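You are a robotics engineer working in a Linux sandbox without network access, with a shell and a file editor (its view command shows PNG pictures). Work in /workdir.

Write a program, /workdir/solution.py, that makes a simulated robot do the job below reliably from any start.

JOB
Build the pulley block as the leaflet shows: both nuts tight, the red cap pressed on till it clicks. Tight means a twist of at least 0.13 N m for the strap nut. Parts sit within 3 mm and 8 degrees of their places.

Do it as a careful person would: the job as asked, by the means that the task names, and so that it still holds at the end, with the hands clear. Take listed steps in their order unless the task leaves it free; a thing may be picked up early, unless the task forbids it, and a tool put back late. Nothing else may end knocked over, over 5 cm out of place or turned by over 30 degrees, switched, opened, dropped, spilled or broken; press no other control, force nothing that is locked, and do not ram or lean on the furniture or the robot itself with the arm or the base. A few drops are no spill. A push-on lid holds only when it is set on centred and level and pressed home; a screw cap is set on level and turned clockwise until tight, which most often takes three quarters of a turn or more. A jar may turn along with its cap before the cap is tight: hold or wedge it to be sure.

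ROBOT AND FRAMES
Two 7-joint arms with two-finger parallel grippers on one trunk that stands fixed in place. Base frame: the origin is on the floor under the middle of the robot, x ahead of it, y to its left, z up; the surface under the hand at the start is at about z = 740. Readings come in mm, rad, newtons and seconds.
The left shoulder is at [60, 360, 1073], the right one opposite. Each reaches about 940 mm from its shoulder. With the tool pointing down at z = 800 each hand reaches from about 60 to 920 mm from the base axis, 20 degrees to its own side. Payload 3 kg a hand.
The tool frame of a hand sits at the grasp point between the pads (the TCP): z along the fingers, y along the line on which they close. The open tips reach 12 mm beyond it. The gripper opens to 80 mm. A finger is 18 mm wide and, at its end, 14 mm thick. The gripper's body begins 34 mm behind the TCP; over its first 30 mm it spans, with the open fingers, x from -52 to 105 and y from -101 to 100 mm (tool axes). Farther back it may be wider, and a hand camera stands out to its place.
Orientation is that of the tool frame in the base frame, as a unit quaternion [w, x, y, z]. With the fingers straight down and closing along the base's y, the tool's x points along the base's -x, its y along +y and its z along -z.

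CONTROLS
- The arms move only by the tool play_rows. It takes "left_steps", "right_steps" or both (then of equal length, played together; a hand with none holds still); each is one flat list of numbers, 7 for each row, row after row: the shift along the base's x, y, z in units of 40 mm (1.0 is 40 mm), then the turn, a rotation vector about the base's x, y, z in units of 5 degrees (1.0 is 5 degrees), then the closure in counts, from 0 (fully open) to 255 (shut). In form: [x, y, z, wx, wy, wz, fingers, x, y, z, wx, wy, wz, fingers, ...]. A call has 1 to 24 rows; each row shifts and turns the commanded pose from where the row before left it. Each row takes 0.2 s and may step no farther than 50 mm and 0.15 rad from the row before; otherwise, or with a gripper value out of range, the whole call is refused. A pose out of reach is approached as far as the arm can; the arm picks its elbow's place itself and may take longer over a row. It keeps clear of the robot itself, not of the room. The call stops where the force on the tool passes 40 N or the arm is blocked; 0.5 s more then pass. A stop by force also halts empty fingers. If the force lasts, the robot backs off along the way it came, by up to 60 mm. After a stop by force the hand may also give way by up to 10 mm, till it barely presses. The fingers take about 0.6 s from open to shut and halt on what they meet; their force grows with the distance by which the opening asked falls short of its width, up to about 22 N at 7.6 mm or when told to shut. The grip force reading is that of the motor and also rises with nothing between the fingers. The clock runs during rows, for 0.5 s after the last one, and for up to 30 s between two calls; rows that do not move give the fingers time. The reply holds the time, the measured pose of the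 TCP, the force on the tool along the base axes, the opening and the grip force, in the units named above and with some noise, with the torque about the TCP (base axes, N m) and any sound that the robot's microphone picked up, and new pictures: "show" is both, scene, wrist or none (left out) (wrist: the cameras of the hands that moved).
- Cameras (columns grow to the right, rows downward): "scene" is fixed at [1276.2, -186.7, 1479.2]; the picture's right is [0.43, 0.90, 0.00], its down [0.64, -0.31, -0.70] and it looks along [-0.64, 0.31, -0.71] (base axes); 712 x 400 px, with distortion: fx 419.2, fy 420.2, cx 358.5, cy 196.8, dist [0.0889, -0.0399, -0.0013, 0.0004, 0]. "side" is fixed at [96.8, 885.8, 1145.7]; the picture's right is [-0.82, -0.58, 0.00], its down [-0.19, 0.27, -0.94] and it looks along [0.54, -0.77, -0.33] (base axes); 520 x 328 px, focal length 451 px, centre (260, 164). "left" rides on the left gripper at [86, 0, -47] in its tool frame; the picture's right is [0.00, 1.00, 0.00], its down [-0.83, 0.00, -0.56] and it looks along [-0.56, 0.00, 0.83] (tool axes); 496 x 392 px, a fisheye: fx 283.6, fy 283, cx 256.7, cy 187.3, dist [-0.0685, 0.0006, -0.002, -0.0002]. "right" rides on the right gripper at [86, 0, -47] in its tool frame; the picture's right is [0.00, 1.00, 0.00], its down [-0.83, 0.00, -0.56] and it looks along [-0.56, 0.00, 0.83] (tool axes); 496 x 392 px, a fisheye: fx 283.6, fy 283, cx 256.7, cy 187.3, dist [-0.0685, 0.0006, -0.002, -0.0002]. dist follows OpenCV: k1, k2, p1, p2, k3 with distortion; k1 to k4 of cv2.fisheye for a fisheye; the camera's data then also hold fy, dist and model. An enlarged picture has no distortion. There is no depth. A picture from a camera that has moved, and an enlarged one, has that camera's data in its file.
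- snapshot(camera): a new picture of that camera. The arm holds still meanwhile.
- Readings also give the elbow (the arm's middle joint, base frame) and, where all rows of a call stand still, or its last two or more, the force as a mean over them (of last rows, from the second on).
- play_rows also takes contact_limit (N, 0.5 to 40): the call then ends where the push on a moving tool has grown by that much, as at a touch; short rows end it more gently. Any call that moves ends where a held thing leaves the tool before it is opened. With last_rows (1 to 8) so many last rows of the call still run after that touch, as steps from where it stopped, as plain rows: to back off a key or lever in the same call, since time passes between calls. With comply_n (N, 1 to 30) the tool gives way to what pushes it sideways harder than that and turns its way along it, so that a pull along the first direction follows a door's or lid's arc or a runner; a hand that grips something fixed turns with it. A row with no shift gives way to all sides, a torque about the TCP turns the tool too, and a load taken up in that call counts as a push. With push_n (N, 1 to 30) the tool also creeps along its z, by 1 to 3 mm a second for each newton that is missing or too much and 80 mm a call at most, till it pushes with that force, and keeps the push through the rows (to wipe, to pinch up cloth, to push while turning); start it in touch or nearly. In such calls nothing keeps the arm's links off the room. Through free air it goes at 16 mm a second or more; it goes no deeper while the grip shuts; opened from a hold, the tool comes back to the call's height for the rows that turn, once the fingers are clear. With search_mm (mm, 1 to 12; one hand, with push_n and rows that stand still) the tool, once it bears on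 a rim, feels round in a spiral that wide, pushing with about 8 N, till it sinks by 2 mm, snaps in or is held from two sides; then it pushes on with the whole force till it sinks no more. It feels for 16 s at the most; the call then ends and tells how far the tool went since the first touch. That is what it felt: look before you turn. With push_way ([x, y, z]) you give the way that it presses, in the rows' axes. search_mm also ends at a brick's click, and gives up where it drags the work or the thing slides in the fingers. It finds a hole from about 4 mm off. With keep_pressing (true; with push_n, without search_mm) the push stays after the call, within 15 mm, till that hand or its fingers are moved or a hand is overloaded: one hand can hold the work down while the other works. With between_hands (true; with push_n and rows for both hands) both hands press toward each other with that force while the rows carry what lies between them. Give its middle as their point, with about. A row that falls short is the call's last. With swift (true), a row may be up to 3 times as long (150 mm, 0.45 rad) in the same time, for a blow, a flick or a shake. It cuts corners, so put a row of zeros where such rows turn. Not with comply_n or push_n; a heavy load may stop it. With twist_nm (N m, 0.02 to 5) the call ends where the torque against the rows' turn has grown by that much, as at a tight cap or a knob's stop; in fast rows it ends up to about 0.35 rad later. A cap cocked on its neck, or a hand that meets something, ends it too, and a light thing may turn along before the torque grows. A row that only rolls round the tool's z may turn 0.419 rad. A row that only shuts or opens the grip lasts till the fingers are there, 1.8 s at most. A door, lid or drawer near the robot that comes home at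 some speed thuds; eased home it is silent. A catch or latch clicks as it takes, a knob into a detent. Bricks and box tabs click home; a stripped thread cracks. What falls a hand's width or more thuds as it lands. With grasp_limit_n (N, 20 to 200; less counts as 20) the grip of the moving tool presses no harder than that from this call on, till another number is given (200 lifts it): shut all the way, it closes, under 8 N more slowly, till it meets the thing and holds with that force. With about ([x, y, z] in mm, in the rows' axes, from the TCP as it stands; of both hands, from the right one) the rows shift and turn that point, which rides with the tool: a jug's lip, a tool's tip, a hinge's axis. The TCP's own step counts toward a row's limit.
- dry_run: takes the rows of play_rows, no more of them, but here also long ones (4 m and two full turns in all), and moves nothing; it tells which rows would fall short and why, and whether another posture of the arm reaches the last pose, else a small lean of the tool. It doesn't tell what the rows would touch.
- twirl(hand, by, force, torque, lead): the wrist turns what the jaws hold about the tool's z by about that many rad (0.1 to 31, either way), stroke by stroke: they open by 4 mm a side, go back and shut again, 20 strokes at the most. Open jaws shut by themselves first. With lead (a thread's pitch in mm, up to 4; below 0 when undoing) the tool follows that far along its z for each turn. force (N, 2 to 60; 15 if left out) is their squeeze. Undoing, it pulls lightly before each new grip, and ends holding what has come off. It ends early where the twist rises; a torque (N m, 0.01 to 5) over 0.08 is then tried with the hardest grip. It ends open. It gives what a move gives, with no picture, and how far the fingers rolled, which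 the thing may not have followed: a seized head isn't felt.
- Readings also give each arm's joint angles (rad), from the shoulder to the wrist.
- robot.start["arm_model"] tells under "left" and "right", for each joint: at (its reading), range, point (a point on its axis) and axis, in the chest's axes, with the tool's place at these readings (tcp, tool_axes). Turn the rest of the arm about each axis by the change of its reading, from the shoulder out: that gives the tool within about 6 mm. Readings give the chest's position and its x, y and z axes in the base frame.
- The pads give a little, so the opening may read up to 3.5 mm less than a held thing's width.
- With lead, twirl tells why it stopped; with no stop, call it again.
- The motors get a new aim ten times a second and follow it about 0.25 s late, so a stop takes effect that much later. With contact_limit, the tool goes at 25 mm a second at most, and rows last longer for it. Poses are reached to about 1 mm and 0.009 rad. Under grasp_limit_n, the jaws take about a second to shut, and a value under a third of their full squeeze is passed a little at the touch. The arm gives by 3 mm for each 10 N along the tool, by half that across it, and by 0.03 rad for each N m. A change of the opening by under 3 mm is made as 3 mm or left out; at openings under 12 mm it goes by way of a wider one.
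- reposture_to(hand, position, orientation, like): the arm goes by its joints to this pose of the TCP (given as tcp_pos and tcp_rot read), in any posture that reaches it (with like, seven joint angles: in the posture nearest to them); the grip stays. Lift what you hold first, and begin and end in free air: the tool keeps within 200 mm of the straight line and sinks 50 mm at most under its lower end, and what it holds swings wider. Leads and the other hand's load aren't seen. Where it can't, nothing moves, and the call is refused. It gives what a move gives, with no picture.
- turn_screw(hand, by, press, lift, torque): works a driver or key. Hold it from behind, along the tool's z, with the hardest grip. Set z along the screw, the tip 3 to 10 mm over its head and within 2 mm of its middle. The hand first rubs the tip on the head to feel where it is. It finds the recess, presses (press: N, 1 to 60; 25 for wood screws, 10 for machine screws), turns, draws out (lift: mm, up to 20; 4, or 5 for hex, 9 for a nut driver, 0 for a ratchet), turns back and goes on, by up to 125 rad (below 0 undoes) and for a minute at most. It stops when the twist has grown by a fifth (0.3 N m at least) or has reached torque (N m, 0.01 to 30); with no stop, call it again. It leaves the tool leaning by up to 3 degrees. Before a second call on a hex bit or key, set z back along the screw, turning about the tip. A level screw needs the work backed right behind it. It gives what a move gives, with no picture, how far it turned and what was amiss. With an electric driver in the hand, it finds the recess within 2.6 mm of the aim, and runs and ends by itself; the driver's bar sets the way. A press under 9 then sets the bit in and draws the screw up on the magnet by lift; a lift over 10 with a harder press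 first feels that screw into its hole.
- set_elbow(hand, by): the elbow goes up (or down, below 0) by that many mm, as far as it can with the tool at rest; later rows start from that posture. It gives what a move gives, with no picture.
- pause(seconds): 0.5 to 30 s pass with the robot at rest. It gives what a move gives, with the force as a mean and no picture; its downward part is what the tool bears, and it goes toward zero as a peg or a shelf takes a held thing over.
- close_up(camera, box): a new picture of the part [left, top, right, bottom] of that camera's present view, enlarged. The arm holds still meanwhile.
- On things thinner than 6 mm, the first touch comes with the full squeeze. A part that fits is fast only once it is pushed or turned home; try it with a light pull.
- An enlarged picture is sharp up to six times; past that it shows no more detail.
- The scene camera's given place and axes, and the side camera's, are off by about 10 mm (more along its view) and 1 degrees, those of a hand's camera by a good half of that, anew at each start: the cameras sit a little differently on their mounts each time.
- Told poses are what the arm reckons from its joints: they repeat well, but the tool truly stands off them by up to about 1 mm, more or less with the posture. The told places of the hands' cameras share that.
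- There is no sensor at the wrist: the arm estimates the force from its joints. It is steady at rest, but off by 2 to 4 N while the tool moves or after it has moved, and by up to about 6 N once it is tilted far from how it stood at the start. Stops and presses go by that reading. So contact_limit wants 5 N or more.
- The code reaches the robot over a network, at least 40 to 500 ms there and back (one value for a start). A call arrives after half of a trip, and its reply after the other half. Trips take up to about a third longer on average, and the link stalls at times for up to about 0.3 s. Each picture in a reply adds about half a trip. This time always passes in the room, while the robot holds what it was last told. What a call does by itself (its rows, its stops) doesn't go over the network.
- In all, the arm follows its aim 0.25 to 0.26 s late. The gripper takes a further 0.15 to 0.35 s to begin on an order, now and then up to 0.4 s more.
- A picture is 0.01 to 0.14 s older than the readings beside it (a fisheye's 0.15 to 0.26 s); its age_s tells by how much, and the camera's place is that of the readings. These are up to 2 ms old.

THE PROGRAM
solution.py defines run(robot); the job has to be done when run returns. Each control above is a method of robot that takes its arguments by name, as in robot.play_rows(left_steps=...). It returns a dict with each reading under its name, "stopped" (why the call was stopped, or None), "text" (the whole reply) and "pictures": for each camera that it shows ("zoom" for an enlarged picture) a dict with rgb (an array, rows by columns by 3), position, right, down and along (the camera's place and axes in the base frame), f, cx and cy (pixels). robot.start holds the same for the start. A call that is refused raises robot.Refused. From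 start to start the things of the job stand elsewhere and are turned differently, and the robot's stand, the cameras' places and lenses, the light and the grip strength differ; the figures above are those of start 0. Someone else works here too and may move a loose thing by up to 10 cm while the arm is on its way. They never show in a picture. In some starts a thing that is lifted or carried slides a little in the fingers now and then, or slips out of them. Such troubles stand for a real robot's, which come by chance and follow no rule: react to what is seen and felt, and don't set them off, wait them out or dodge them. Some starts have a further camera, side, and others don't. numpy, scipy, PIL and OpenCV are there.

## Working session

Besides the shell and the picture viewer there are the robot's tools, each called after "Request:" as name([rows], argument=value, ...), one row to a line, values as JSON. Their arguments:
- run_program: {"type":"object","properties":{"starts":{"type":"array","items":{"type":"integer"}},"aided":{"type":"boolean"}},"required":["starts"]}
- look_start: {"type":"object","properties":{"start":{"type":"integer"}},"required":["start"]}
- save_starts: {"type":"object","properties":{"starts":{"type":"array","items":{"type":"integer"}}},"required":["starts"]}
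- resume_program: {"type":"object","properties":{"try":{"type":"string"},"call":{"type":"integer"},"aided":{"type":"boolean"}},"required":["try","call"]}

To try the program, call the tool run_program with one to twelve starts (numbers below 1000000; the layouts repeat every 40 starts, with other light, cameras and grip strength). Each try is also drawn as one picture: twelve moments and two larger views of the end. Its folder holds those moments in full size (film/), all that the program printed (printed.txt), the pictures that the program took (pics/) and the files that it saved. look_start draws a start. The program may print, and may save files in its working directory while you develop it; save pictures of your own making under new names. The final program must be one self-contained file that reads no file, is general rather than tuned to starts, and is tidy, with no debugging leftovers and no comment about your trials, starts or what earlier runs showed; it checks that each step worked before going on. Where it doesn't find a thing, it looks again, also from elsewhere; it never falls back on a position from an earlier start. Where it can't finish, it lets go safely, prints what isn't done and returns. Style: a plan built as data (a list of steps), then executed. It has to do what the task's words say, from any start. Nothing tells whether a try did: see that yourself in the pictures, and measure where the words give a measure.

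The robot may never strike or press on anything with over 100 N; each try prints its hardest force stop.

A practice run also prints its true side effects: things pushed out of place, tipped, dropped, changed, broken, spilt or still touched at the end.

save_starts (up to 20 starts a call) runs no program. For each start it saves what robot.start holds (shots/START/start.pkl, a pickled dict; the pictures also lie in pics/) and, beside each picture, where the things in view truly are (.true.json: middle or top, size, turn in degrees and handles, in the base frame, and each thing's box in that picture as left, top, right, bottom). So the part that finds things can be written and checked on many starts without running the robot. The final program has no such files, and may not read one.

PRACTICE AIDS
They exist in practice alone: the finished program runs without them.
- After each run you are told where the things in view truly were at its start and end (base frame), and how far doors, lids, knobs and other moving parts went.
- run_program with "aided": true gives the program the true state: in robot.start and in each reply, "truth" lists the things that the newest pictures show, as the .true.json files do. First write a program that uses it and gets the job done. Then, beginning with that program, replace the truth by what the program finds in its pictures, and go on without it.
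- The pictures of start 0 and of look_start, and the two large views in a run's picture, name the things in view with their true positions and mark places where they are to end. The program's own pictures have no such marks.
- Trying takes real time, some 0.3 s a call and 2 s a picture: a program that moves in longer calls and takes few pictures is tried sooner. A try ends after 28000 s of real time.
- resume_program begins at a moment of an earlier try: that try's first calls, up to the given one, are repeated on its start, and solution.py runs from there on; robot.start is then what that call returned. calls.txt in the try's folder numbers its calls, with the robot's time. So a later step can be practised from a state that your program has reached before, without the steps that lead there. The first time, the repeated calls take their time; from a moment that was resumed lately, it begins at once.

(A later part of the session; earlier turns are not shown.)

View /tmp/a.png

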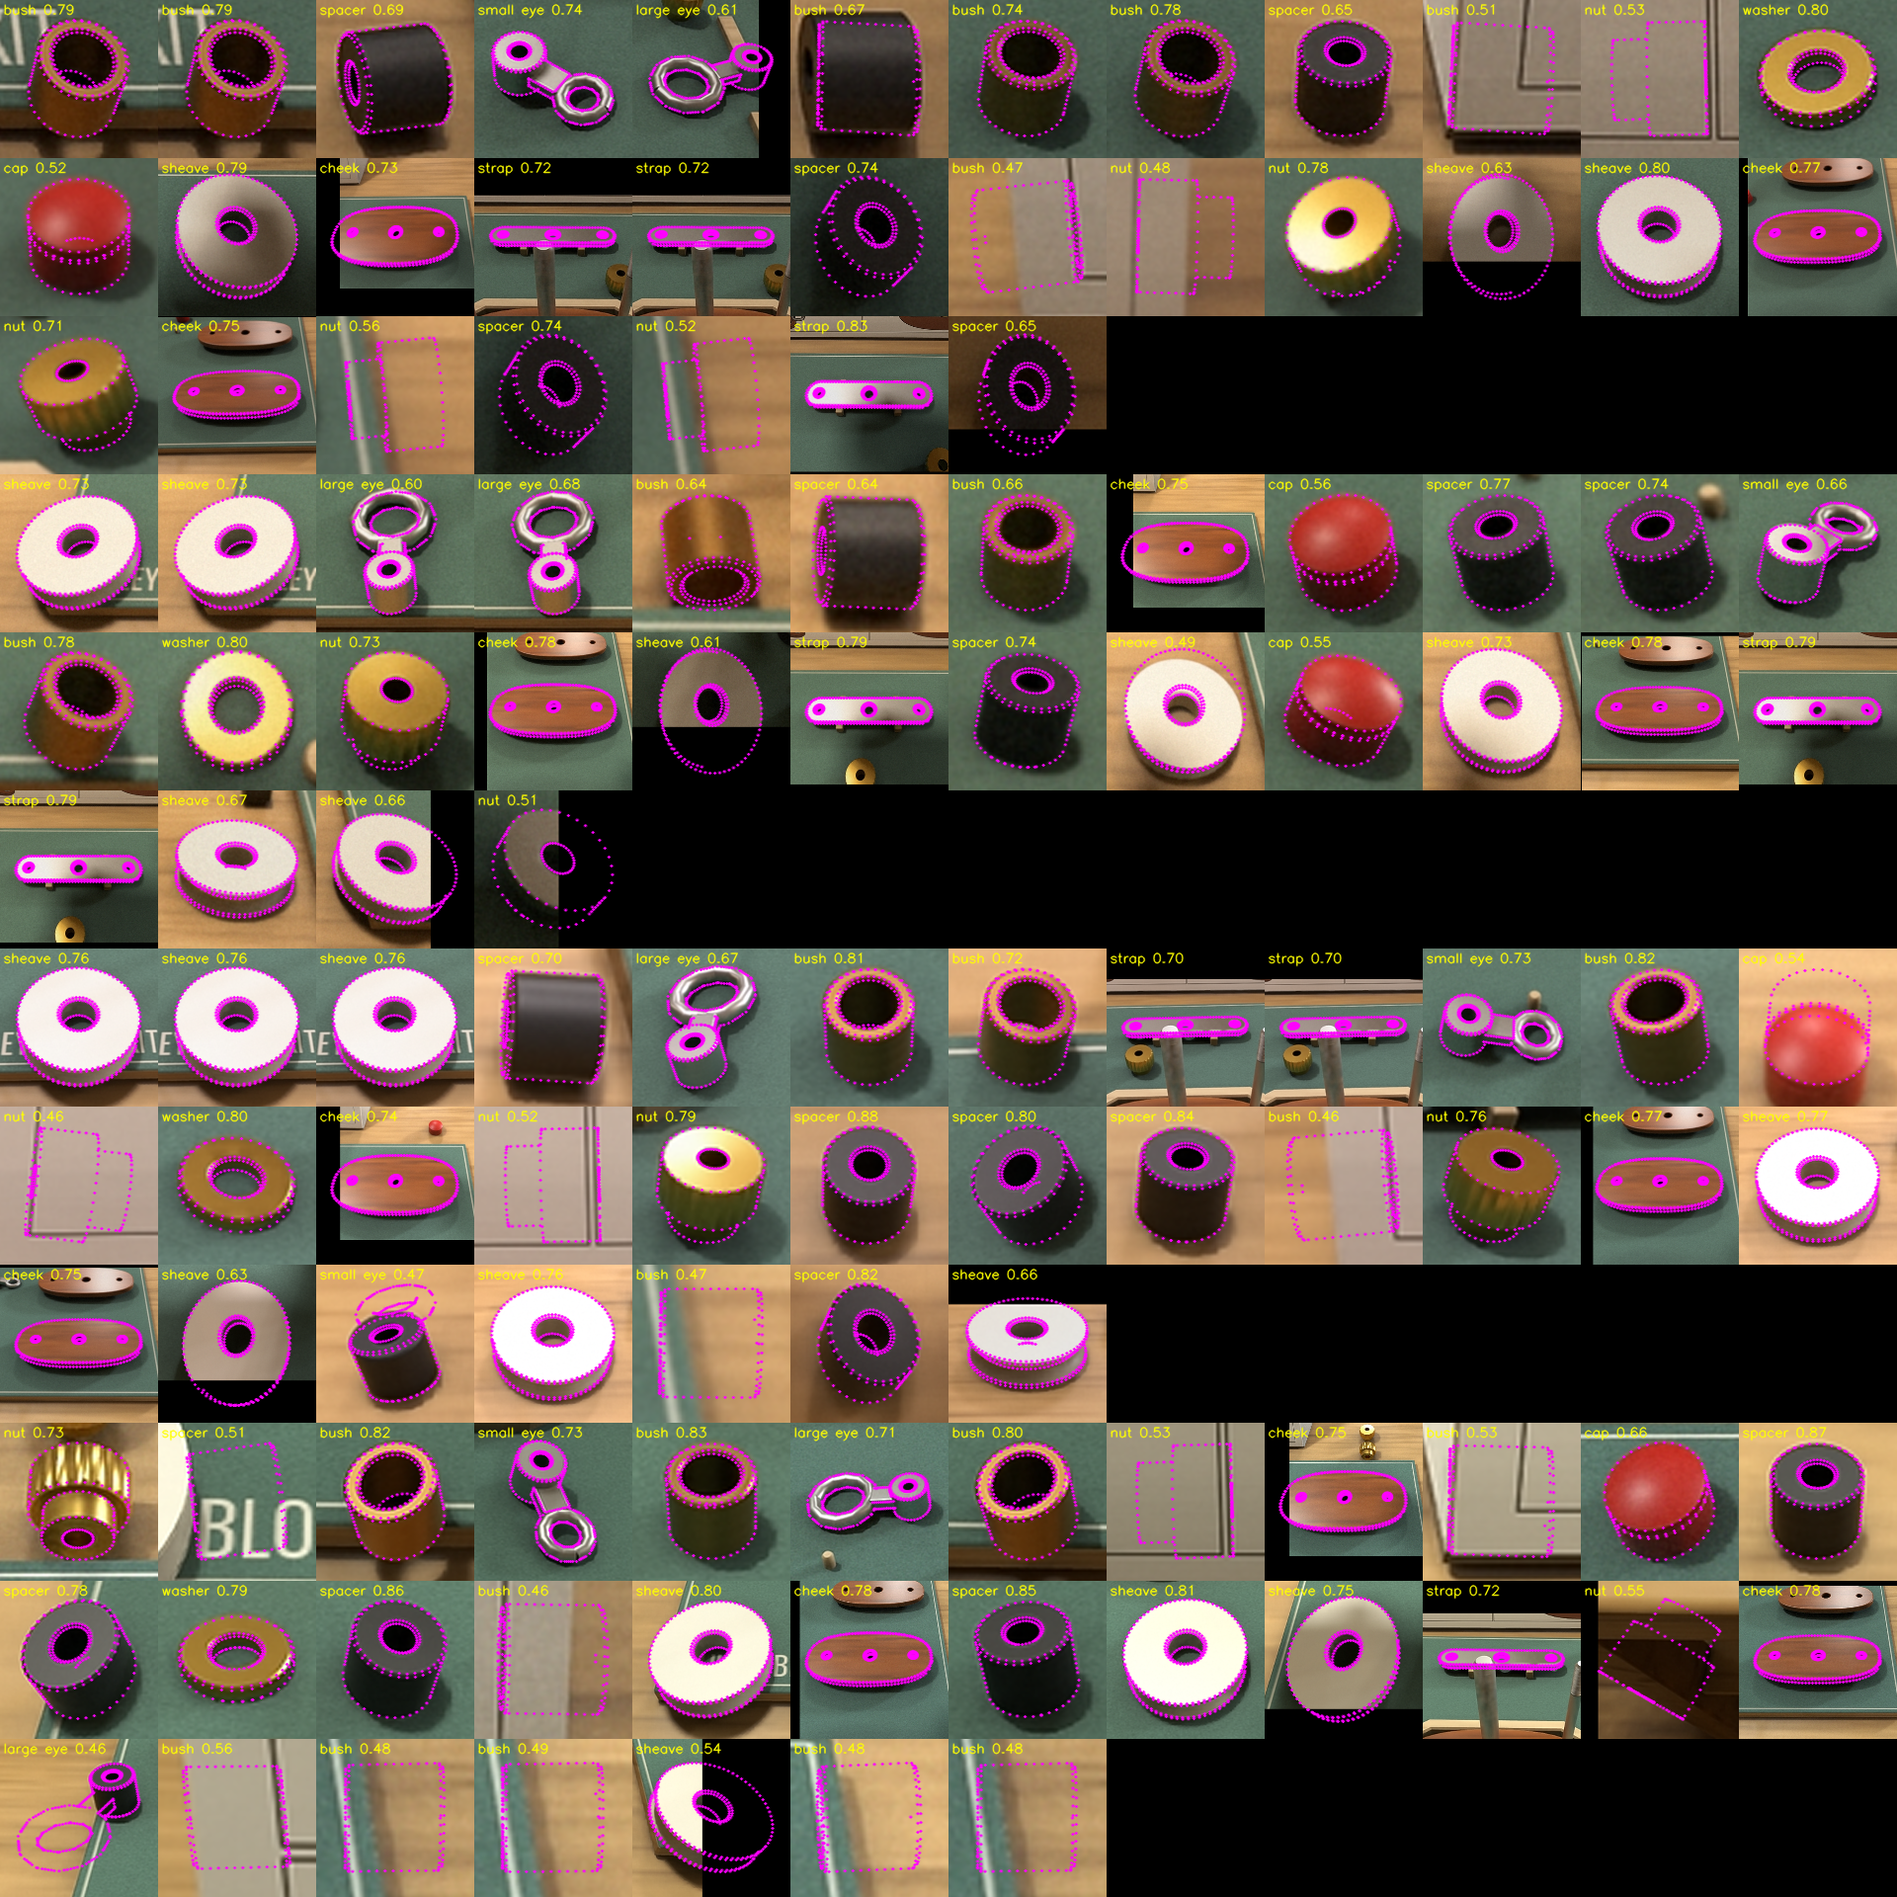

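```bash
cd /workdir; ls; wc -l src/*.py dev/*.py; cat build.sh; cat src/a_geometry.py src/b_shapes.py
```

```text
__pycache__
build.sh
dev
kit.py
lib.py
mont.py
pics
py
runs
shots
solution.py
src
start0
truth.py
   82 src/a_geometry.py
  111 src/b_shapes.py
  111 src/c_parts.py
  229 src/d_vision.py
  119 src/e_arm.py
   88 src/f_bench.py
  133 src/g_finding.py
   15 dev/cal0.py
   17 dev/cal1.py
   16 dev/cal2.py
   58 dev/dv.py
   26 dev/hand.py
   27 dev/mat.py
   24 dev/meas.py
   17 dev/reach.py
   60 dev/rec0.py
   21 dev/rec1.py
   48 dev/shapefit.py
   10 dev/showlog.py
   71 dev/xp.py
 1283 total
#!/bin/bash
cd /workdir; cat src/*.py > kit.py
"""Builds the pulley block of the leaflet with two arms and their hand cameras.

Lengths are in mm and poses are 4 x 4 matrices. The frame of a part has its origin in the middle of its
underside and its z along its bore.
"""
import itertools
from collections import Counter
from dataclasses import dataclass, field

import cv2
import numpy as np
from scipy.spatial import ConvexHull
from scipy.spatial.transform import Rotation

# ---------------------------------------------------------------- poses

UP = np.array([0.0, 0.0, 1.0])


def unit(v):
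    v = np.asarray(v, float)
    return v / np.maximum(np.linalg.norm(v, axis=-1, keepdims=True), 1e-12)


def pose(at=(0, 0, 0), turn=None):
    T = np.eye(4)
    T[:3, 3] = at
    if turn is not None:
        T[:3, :3] = turn
    return T


def about(axis, degrees):
    return Rotation.from_rotvec(unit(axis) * np.radians(degrees)).as_matrix()


def rotvec(R):
    return Rotation.from_matrix(R).as_rotvec()


def inverse(T):
    return pose(-T[:3, :3].T @ T[:3, 3], T[:3, :3].T)


def carry(T, points):
    return np.asarray(points, float) @ T[:3, :3].T + T[:3, 3]


def shifted(T, by):
    return pose(T[:3, 3] + by, T[:3, :3])


def twisted(T, twist):
    """T shifted by the first three numbers and turned about its origin by the last three."""
    return pose(T[:3, 3] + twist[:3], Rotation.from_rotvec(twist[3:]).as_matrix() @ T[:3, :3])


def swing(a, b):
    """The shortest turn that takes direction a to direction b."""
    axis = np.cross(a, b)
    if np.linalg.norm(axis) < 1e-9:
        axis = np.cross(a, [0.3, 0.5, 0.8])
    return about(axis, angle(a, b))


def angle(a, b):
    return float(np.degrees(np.arccos(np.clip(unit(a) @ unit(b), -1, 1))))


def heading(v):
    return float(np.degrees(np.arctan2(v[1], v[0])))


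def wrap(degrees, period=360):
    return (degrees + period / 2) % period - period / 2


def hand_turn(yaw=0.0, pitch=0.0, roll=0.0):
    """Fingers down with the camera toward the robot; a positive pitch lowers the camera."""
    return about(UP, yaw) @ about((1, 0, 0), roll) @ about((0, -1, 0), pitch) @ np.diag([-1.0, 1.0, -1.0])


# ---------------------------------------------------------------- shapes


class Wall:
    """A profile of (offset, z) points swept round a point or a convex outline; side -1 makes it a bore."""

    def __init__(self, profile, at=(0, 0), outline=None, side=1, creases=True):
        self.offset, self.z = np.array(profile, float).T
        self.at, self.side, self.creases, self.outline = np.array(at, float), side, creases, outline
        if outline is None:
            turns = np.linspace(0, 2 * np.pi, 36 if self.offset.max() < 15 else 72, endpoint=False)
            self.outward = np.c_[np.cos(turns), np.sin(turns)]
            self.path = 0 * self.outward + self.at
        else:
            along = unit(np.roll(outline, -1, 0) - np.roll(outline, 1, 0))
            self.outward = np.c_[along[:, 1], -along[:, 0]]
            self.path = outline + self.at
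        self.support = (self.path * self.outward).sum(1)

    def gap(self, points):
        if self.outline is None:
            out = np.hypot(points[..., 0] - self.at[0], points[..., 1] - self.at[1])
        else:
            out = (points[..., :2] @ self.outward[::2].T - self.support[::2]).max(-1)
        return self.side * (out - np.interp(points[..., 2], self.z, self.offset))

    def samples(self):
        """Rows of point, tangent, the normals of the two faces that meet there, and whether they form a crease."""
        out = np.c_[self.outward, np.zeros(len(self.path))]
        along = np.cross(UP, out)
        rings = [np.c_[self.path + o * self.outward, np.full(len(out), z)] for o, z in zip(self.offset, self.z)]
        slopes = unit(np.c_[np.diff(self.z), -np.diff(self.offset)]) * self.side
        faces = [0 * out - UP] + [a * out + b * UP for a, b in slopes] + [0 * out + UP]
        rows = []
        for ring, below, above in zip(rings, faces, faces[1:]):
            crease = self.creases & ((below * above).sum(1) < 0.9)
            rows.append(np.c_[ring, along, below, above, crease])
        for low, high, face in zip(rings, rings[1:], faces[1:]):
            count = int(np.linalg.norm(high[0] - low[0]) / 1.2) if self.side > 0 else 0
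            before, after = face + np.roll(face, 1, 0), face + np.roll(face, -1, 0)
            for share in (np.arange(count) + 0.5) / max(count, 1):
                rows.append(np.c_[low + share * (high - low), unit(high - low), before, after, np.zeros(len(out))])
        return np.vstack(rows)


class Shape:
    """A solid made of pieces, each an outer wall followed by its bores."""

    def __init__(self, *pieces):
        self.pieces = pieces
        rows = np.vstack([wall.samples() for piece in pieces for wall in piece])
        self.points, self.tangents, self.face_a, self.face_b = (rows[:, k:k + 3] for k in (0, 3, 6, 9))
        self.crease = rows[:, 12] > 0
        self.low, self.high = self.points.min(0), self.points.max(0)
        self.middle = (self.low + self.high) / 2
        self.radius = np.linalg.norm(self.points - self.middle, axis=1).max()
        outer = [piece[0].samples()[:, :3] for piece in pieces]
        self.hulls = [points[ConvexHull(points).vertices] for points in outer]
        outer = np.vstack(outer)
        self.skin = outer[np.unique(np.round(outer / 3), axis=0, return_index=True)[1]]

    def gap(self, points):
        """Roughly the distance to the solid, below zero inside."""
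        z = points[..., 2]
        return np.min([np.max([piece[0].z[0] - z, z - piece[0].z[-1]] + [wall.gap(points) for wall in piece], 0)
                       for piece in self.pieces], 0)

    def edges(self, eye):
        """Points and tangents of the creases and contours that can be seen from eye."""
        sight = eye - self.points
        a, b = (self.face_a * sight).sum(1) > 0, (self.face_b * sight).sum(1) > 0
        keep = np.flatnonzero((a != b) | (self.crease & a))
        steps = np.geomspace(0.4, 2 * self.radius, 14)
        rays = self.points[keep, None] + unit(sight[keep])[:, None] * steps[:, None]
        keep = keep[self.gap(rays).min(1) > -0.1]
        return self.points[keep], self.tangents[keep]


def barrel(radius, height, chamfer, at=(0, 0)):
    return Wall([(radius - chamfer, 0), (radius, chamfer), (radius, height - chamfer), (radius - chamfer, height)], at)


def bore(radius, height, chamfer, at=(0, 0)):
    return Wall([(radius + chamfer, 0), (radius, chamfer), (radius, height - chamfer), (radius + chamfer, height)],
                at, side=-1)


def evenly(outline, count=96):
    closed = np.vstack([outline, outline[:1]])
    run = np.r_[0, np.cumsum(np.linalg.norm(np.diff(closed, axis=0), axis=1))]
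    at = np.linspace(0, run[-1], count, endpoint=False)
    return np.c_[np.interp(at, run, closed[:, 0]), np.interp(at, run, closed[:, 1])]


def mirrored(*corners, count=96):
    """The outline whose corners in the first quadrant are given, anticlockwise."""
    half = np.vstack([corners, np.array(corners)[::-1] * [-1, 1]])
    return evenly(np.vstack([half, -half]), count)


def oval(half_length, half_width, power):
    t = np.linspace(0, 2 * np.pi, 720, endpoint=False)
    c = np.c_[np.cos(t), np.sin(t)]
    return evenly(np.sign(c) * np.abs(c) ** (2 / power) * [half_length, half_width])


def stadium(half_length, radius):
    t = np.linspace(0, 2 * np.pi, 180, endpoint=False) + 0.01
    return evenly(np.c_[radius * np.cos(t) + np.sign(np.cos(t)) * (half_length - radius), radius * np.sin(t)])
```

```bash
cd /workdir; cat src/c_parts.py src/d_vision.py
```

```text
# ---------------------------------------------------------------- the parts

PIN_SPACING = 44.0


def tube(radius, height, hole):
    return Shape([barrel(radius, height, 0.5), bore(hole, height, 0.5)])


def plate(outline, height, edge):
    rim = Wall([(-edge, 0), (0, edge), (0, height - edge), (-edge, height)], outline=outline)
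    return Shape([rim, bore(5.5, height, 0.4)] + [bore(3.55, height, 0.4, (x, 0)) for x in (PIN_SPACING, -PIN_SPACING)])


def eye(middle, radius, wire):
    t, corners = np.linspace(-np.pi / 2, np.pi / 2, 9), np.radians(np.arange(0, 360, 30))
    loop = evenly(radius * np.c_[np.cos(corners), np.sin(corners)], 72)
    ring = [Wall(np.c_[side * wire * np.cos(t), 7.5 + wire * np.sin(t)], (middle, 0), loop, side, creases=False)
            for side in (1, -1)]
    neck = Wall([(0, 5.2), (0, 9.8)], (12.5, 0), evenly(oval(5.5, 4.9, 20), 40))
    return Shape([barrel(9, 15, 0.5), bore(3.4, 15, 0.5)], ring, [neck])


@dataclass(frozen=True)
class Kind:
    shape: Shape
    band: tuple  # the heights between which the pads can hold it
    rests: tuple  # the tilts about its y at which it may lie
    colour: str
    round: bool = True
    flips: bool = True  # either face may be the top


KINDS = {
    "bush": Kind(tube(8, 14.4, 5.4), (0, 14.4), (0, 90), "brass"),
    "spacer": Kind(tube(9, 15, 3.4), (0, 15), (0, 90), "black"),
    "washer": Kind(tube(12, 4, 5.4), (0, 4), (0,), "brass"),
    "sheave": Kind(Shape([Wall([(28, 0), (28, 1.7), (23.5, 7), (28, 12.3), (28, 14)]), bore(8.4, 14, 1.0)]),
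                   (0, 14), (0, 12), "pale"),
    "nut": Kind(Shape([Wall([(7.5, 0), (7.5, 6.5), (10.6, 6.51), (10.6, 17)]), Wall([(3.2, 0), (3.2, 17)], side=-1)]),
                (6.5, 17), (0, 90, 180), "brass", flips=False),
    "cap": Kind(Shape([Wall([(9.5, 0), (9.5, 8.6), (9.1, 9), (9.5, 9.4), (9.5, 11.8), (0.1, 14.2)]),
                       Wall([(5, 0), (5, 10), (0.1, 10.01)], side=-1)]), (0, 11.8), (0, 90, 180), "red", flips=False),
    "cheek": Kind(plate(oval(63, 29.5, 2.56), 7, 0.6), (0, 7), (0,), "teak", round=False),
    "strap": Kind(plate(stadium(55, 11), 4, 0.4), (0, 4), (0,), "pale", round=False),
    "large eye": Kind(eye(33, 14, 3.5), (0, 15), (-2, 6), "pale", round=False),
    "small eye": Kind(eye(27, 8, 2.5), (0, 15), (0, 11), "pale", round=False),
}

# The base stands in a jig on a mat. The frame of the mat lies on its top, under the centre pin, with x away from the
# robot. The frame of the base is the same but for its x, which runs along the row of pins to the left.
MAT_TOP, MAT_THICKNESS, MAT_HALF = 749.0, 9.0, np.array([160.0, 350.0])
LEAFLET = pose((200, 0, -MAT_THICKNESS), about((0, 1, 0), 25))
LEAFLET_SIZE = np.array([210.0, 300.0])
PIN_TOP = 95.0
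PINS = Shape([Wall([(5, 10.5), (5, 92.5), (3.5, PIN_TOP)])],
             *([Wall([(3, 10.5), (3, 92), (2, 94)], (x, 0))] for x in (PIN_SPACING, -PIN_SPACING)))
FOOT = Shape([Wall([(-0.6, 3.5), (0, 4.1), (0, 9.9), (-0.6, 10.5)], outline=oval(63, 29.5, 2.56))])
JIG = Shape([Wall([(0, 0), (0, 9)], outline=mirrored((73, 21.5), (49.2, 38.9), count=160)),
             Wall([(0, 0), (0, 9)], outline=mirrored((65.5, 16.7), (45.5, 31.3), count=160), side=-1)])
STAND = Shape(*PINS.pieces, *FOOT.pieces, *JIG.pieces)
QUARTER = pose(turn=about(UP, 90))
# Pegs and rests on the mat: x, y, half the length, half the width, height.
RESTS = np.array([(x, 115.5, 3.5, 3.5, 7) for x in (-110, -55, 0)] + [(x, 196, 2, 2, 7) for x in (-103, -41, 21, 83)]
                 + [(25, y, 2, 2, 9) for y in (-105, -165)] + [(85, y, 10, 3, 8) for y in (107, 123)]
                 + [(-49, -138, 18, 4, 4), (-114, -132, 12, 4, 5)] + [(110, y, 15, 3, 8) for y in (-26, 26)]
                 + [(x, y, 22, 4, 8) for x in (-105, 0, 105) for y in (-294, -242)])


# ---------------------------------------------------------------- the plan


@dataclass(frozen=True)
class Step:
    """A part goes on a pin, with its underside at the height seat and its x turned by heading from that of the base."""
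    action: str
    name: str
    pin: float
    seat: float
    heading: float = 0.0

    @property
    def place(self):
        return pose((self.pin, 0, self.seat), about(UP, self.heading))


LEFT, CENTRE, RIGHT = PIN_SPACING, 0.0, -PIN_SPACING
PLAN = [
    Step("thread", "bush", CENTRE, 10.5),
    Step("thread", "sheave", CENTRE, 10.5),
    Step("thread", "spacer", LEFT, 10.5),
    Step("thread", "spacer", RIGHT, 10.5),
    Step("thread", "cheek", CENTRE, 25.5),
    Step("thread", "bush", CENTRE, 32.5),
    Step("thread", "sheave", CENTRE, 32.5),
    Step("thread", "small eye", LEFT, 32.5),
    Step("thread", "large eye", RIGHT, 32.5, heading=180),
    Step("thread", "cheek", CENTRE, 47.5),
    Step("thread", "bush", CENTRE, 54.5),
    Step("thread", "sheave", CENTRE, 54.5),
    Step("thread", "spacer", LEFT, 54.5),
    Step("thread", "spacer", RIGHT, 54.5),
    Step("thread", "cheek", CENTRE, 69.5),
    Step("thread", "strap", CENTRE, 76.5),
    Step("screw", "nut", LEFT, 80.5),
    Step("screw", "nut", RIGHT, 80.5),
    Step("thread", "washer", CENTRE, 80.5),
    Step("press", "cap", CENTRE, 85.5),
]


# ---------------------------------------------------------------- pictures

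BINS = 8


def camera_pose(picture):
    u, _, vt = np.linalg.svd(np.array([picture["right"], picture["down"], picture["along"]], float).T)
    return pose(picture["position"], u @ vt)


class View:
    """A picture, with the camera's told pose corrected by mount."""

    def __init__(self, picture, mount=np.eye(4)):
        self.told = camera_pose(picture)
        self.pose = self.told @ mount
        self.focal = np.array([picture["f"], picture.get("fy", picture["f"])], float)
        self.centre = np.array([picture["cx"], picture["cy"]], float)
        self.model, self.dist = picture.get("model"), picture.get("dist")
        self.rgb = np.ascontiguousarray(picture["rgb"][..., :3])
        self.size = np.array(self.rgb.shape[1::-1])
        self.forget()

    @property
    def eye(self):
        return self.pose[:3, 3]

    def project(self, points):
        q = carry(inverse(self.pose), points)
        if self.model == "fisheye":
            r = np.hypot(q[..., 0], q[..., 1]) + 1e-9
            t = np.arctan2(r, q[..., 2])
            flat = q[..., :2] * (t * np.polyval([*self.dist[::-1], 1], t * t) / r)[..., None]
        else:
            flat = q[..., :2] / np.maximum(q[..., 2:], 1e-3)
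        return flat * self.focal + self.centre

    def ground(self, pixels, height):
        """Where the rays of these pixels of an enlarged picture meet a level plane."""
        rays = np.c_[(pixels - self.centre) / self.focal, np.ones(len(pixels))] @ self.pose[:3, :3].T
        return self.eye + rays * (height - self.eye[2]) / np.minimum(rays[:, 2:], -1e-3)

    def inside(self, pixels, border=2):
        return ((pixels > border) & (pixels < self.size - 1 - border)).all(-1)

    def rates(self, points):
        """How the pixels of these points move with them: an array of 2 x 3 matrices."""
        here = self.project(points)
        return np.stack([self.project(points + 0.01 * axis) - here for axis in np.eye(3)], -1) / 0.01

    def scale(self, point):
        """Pixels for each mm at this point."""
        return float(np.linalg.svd(self.rates(np.array([point], float))[0], compute_uv=False)[1])

    def colours(self, points):
        pixels = self.project(points).astype(np.float32)
        flat = pixels.reshape(-1, pixels.shape[-2], 2)
        return cv2.remap(self.rgb, flat, None, cv2.INTER_LINEAR).reshape(*pixels.shape[:-1], 3)

    def gradients(self):
        """The structure tensor of the log colours (trace, and the doubled direction as a vector), in units of grain."""
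        if self.slopes is None:
            image = cv2.GaussianBlur(np.log(self.rgb.astype(np.float32) + 30), (0, 0), 1.0)
            gx, gy = (cv2.Scharr(image, cv2.CV_32F, dx, 1 - dx, scale=1 / 32) for dx in (1, 0))
            tensor = np.dstack([(gx * gx + gy * gy).sum(2), (gx * gx - gy * gy).sum(2), 2 * (gx * gy).sum(2)])
            self.slopes = tensor / max(12 * float(np.median(tensor[..., 0])), 4e-4)
        return self.slopes

    def forget(self):
        self.slopes = self.layers = None

    def ridges(self):
        """Thin edges: how sure each is, and the direction across it."""
        tensor = self.gradients()
        power = np.hypot(tensor[..., 1], tensor[..., 2])
        way = np.arctan2(tensor[..., 2], tensor[..., 1]) / 2
        grid = np.dstack(np.meshgrid(*(np.arange(n, dtype=np.float32) for n in self.size)))
        step = np.dstack([np.cos(way), np.sin(way)])
        sure = power / (power + 1)
        for sign in (1, -1):
            sure *= power >= cv2.remap(power, grid + sign * step, None, cv2.INTER_LINEAR)
        return sure, way

    def edge_maps(self, shrink):
        """For each direction, how near an edge of that direction is (0 to 255), at 1 / shrink of the resolution."""
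        if self.layers is None:
            sure, way = self.ridges()
            self.layers = [(255 * sure * np.cos(way - k * np.pi / BINS) ** 12).astype(np.uint8) for k in range(BINS)]
        maps = [cv2.dilate(layer, np.ones((shrink, shrink), np.uint8))[::shrink, ::shrink] for layer in self.layers]
        return np.array([np.maximum(layer, cv2.dilate(layer, np.ones((3, 3), np.uint8)) // 3 * 2) for layer in maps])


def model_edges(view, shape, T, hidden=None):
    """The model's edge points that this view should show, with their pixels and the normals there."""
    points, tangents = shape.edges(carry(inverse(T), view.eye))
    points, tangents = carry(T, points), tangents @ T[:3, :3].T
    if hidden is not None:
        keep = ~hidden(view, points)
        points, tangents = points[keep], tangents[keep]
    pixels = view.project(points)
    along = unit(view.project(points + 0.01 * tangents) - pixels)
    return points, pixels, np.c_[-along[:, 1], along[:, 0]]


def spot(view, shape, guesses, reach, hidden=None, grain=0.4):
    """Slides the model's edges over the picture, up to reach from each guess; (score, pose), the best first."""
    scale = view.scale(carry(guesses[0], shape.middle))
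    shrink = max(1, int(round(grain * scale)))
    far = int(np.ceil(reach * scale / shrink))
    pad = 2 * far + 1
    maps = np.pad(view.edge_maps(shrink), ((0, 0), (pad, pad), (pad, pad)))
    windows = np.lib.stride_tricks.sliding_window_view(maps, (pad, pad), (1, 2))
    found = []
    for T in guesses:
        _, pixels, normals = model_edges(view, shape, T, hidden)
        if len(pixels) < 12:
            continue
        some = np.linspace(0, len(pixels) - 1, min(len(pixels), 160)).astype(int)
        corner = np.clip(np.round(pixels[some] / shrink).astype(int) + pad - far, 0, np.array(windows.shape[2:0:-1]) - 1)
        bins = np.round(np.arctan2(normals[some, 1], normals[some, 0]) / np.pi * BINS).astype(int) % BINS
        score = windows[bins, corner[:, 1], corner[:, 0]].sum(0, np.uint16) / (255 * len(some))
        row, column = np.unravel_index(score.argmax(), score.shape)
        found.append((float(score.max()), T, (np.array([column, row]) - far) * shrink))
    return sorted(found, key=lambda item: -item[0])


def slid(view, T, point, shift, normal=UP):
    """T moved across normal so that the picture of point moves by shift."""
    target = view.project(point) + shift
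    moved = np.array(point, float)
    for _ in range(3):
        rates = np.vstack([view.rates(moved[None])[0], normal])
        moved += np.linalg.solve(rates, np.r_[target - view.project(moved), 0])
    return shifted(T, moved - point)


def crests(view, pixels, normals, reach):
    """Offsets along each normal, and how surely a like-turned edge lies at each."""
    steps = np.arange(-reach, reach + 1, dtype=float)
    line = (pixels[:, None] + normals[:, None] * steps[:, None]).astype(np.float32)
    tensor = cv2.remap(view.gradients(), line, None, cv2.INTER_LINEAR)
    doubled = np.c_[normals[:, 0] ** 2 - normals[:, 1] ** 2, 2 * normals[:, 0] * normals[:, 1]]
    aligned = np.maximum((tensor[..., 1:] * doubled[:, None]).sum(-1), 0)
    height = np.sqrt(aligned)
    before, here, after = height[:, :-2], height[:, 1:-1], height[:, 2:]
    power = aligned[:, 1:-1]
    sure = ((here > before) & (here >= after)) * power / (power + 1) * (power / (tensor[:, 1:-1, 0] + 1e-6)) ** 2
    return steps[1:-1] + np.clip(0.5 * (after - before) / (2 * here - before - after + 1e-9), -0.5, 0.5), sure


@dataclass
class Fit:
    pose: np.ndarray
    support: float
    mount: np.ndarray
    misfit: float


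def fit_edges(views, shape, T, spread, shifts=None, hidden=None, mount_spread=None, widths=(0.7, 0.5, 0.35, 0.25)):
    """Fits the pose to the edges in the views.

    spread is the doubt in T (three lengths, three angles in degrees, about the shape's middle). Each view may sit
    a little off, as the arm's told pose does; with mount_spread the camera's mount is fitted as well.
    """
    start = centre = T @ pose(shape.middle)
    offset = pose(-shape.middle)
    shifts = np.zeros((len(views), 2)) if shifts is None else np.array(shifts, float)
    scales = [view.scale(centre[:3, 3]) for view in views]
    mount = first_mount = inverse(views[0].told) @ views[0].pose
    to_radians = np.repeat([1, np.pi / 180], 3)
    doubt = np.r_[spread * to_radians, (mount_spread or [1e-4] * 6) * to_radians, np.repeat(scales, 2) * 0.12]
    finest = [max(0.1, 0.9 / scale) for scale in scales]
    supports = [0.0]
    for width in [*widths, 0.17, 0.12, 0, 0, 0]:
        error = np.r_[centre[:3, 3] - start[:3, 3], rotvec(centre[:3, :3] @ start[:3, :3].T),
                      mount[:3, 3] - first_mount[:3, 3], rotvec(mount[:3, :3] @ first_mount[:3, :3].T), shifts.ravel()]
        normal_matrix, pull = np.diag(doubt ** -2.0), -error / doubt ** 2
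        supports = []
        for k, (view, scale) in enumerate(zip(views, scales)):
            points, pixels, normals = model_edges(view, shape, centre @ offset, hidden)
            pixels = pixels + shifts[k]
            keep = view.inside(pixels)
            if keep.sum() < 8:
                supports.append(0.0)
                continue
            points, pixels, normals = points[keep], pixels[keep], normals[keep]
            sigma = max(width, finest[k]) * scale
            offsets, sure = crests(view, pixels, normals, int(3 * sigma) + 2)
            weights = sure * np.exp(-0.5 * (offsets / sigma) ** 2)
            total = weights.sum(1)
            target = (weights * offsets).sum(1) / (total + 1e-9)
            supports.append(float((sure * np.exp(-0.125 * (offsets / sigma) ** 2)).max(1).mean()))
            rate = np.einsum("nij,ni->nj", view.rates(points), normals)
            rows = np.zeros((len(points), len(doubt)))
            rows[:, :6] = np.c_[rate, np.cross(points - centre[:3, 3], rate)]
            rows[:, 6:12] = -np.c_[rate @ view.told[:3, :3], np.cross(points - view.eye, rate) @ view.told[:3, :3]]
            rows[:, 12 + 2 * k:14 + 2 * k] = normals
            weight = total / (total + 0.15) / (1.5 * sigma) ** 2
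            normal_matrix += rows.T @ (rows * weight[:, None])
            pull += rows.T @ (weight * target)
        step = np.linalg.solve(normal_matrix, pull)
        centre = twisted(centre, step[:6])
        shifts += step[12:].reshape(-1, 2)
        if mount_spread:
            mount = twisted(mount, step[6:12])
            for view in views:
                view.pose = view.told @ mount
    misfit = float(np.max(np.linalg.norm(shifts, axis=1) / scales))
    return Fit(centre @ offset, float(np.mean(supports)), mount, misfit)


def fit_mount(views, shape, T, reach):
    """Fits the camera's mount to views of one fixed thing from several sides."""
    middle, seen = carry(T, shape.middle), []
    for view in views:
        sight = unit(middle - view.eye)
        guesses = [shifted(T, depth * sight) for depth in np.arange(-reach, reach + 1, 6)]
        _, guess, shift = spot(view, shape, guesses, reach, grain=1.2)[0]
        seen.append(carry(slid(view, guess, carry(guess, shape.middle), shift, sight), shape.middle) - middle)
    rows = np.vstack([np.c_[np.eye(3), -view.pose[:3, :3]] for view in views] + [0.2 * np.eye(6)[3:]])
    solved = np.linalg.lstsq(rows, np.r_[np.ravel(seen), 0, 0, 0], rcond=None)[0]
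    T = shifted(T, solved[:3])
    for view in views:
        view.pose = view.pose @ pose(solved[3:])
    shifts = [spot(view, shape, [T], 4, grain=0.8)[0][2] for view in views]
    return fit_edges(views, shape, T, [5, 5, 5, 1, 1, 2], shifts, mount_spread=[5, 5, 5, 0.7, 0.7, 0.7],
                     widths=(1.5, 1.5, 1, 1, 0.7, 0.5, 0.35, 0.25))
```

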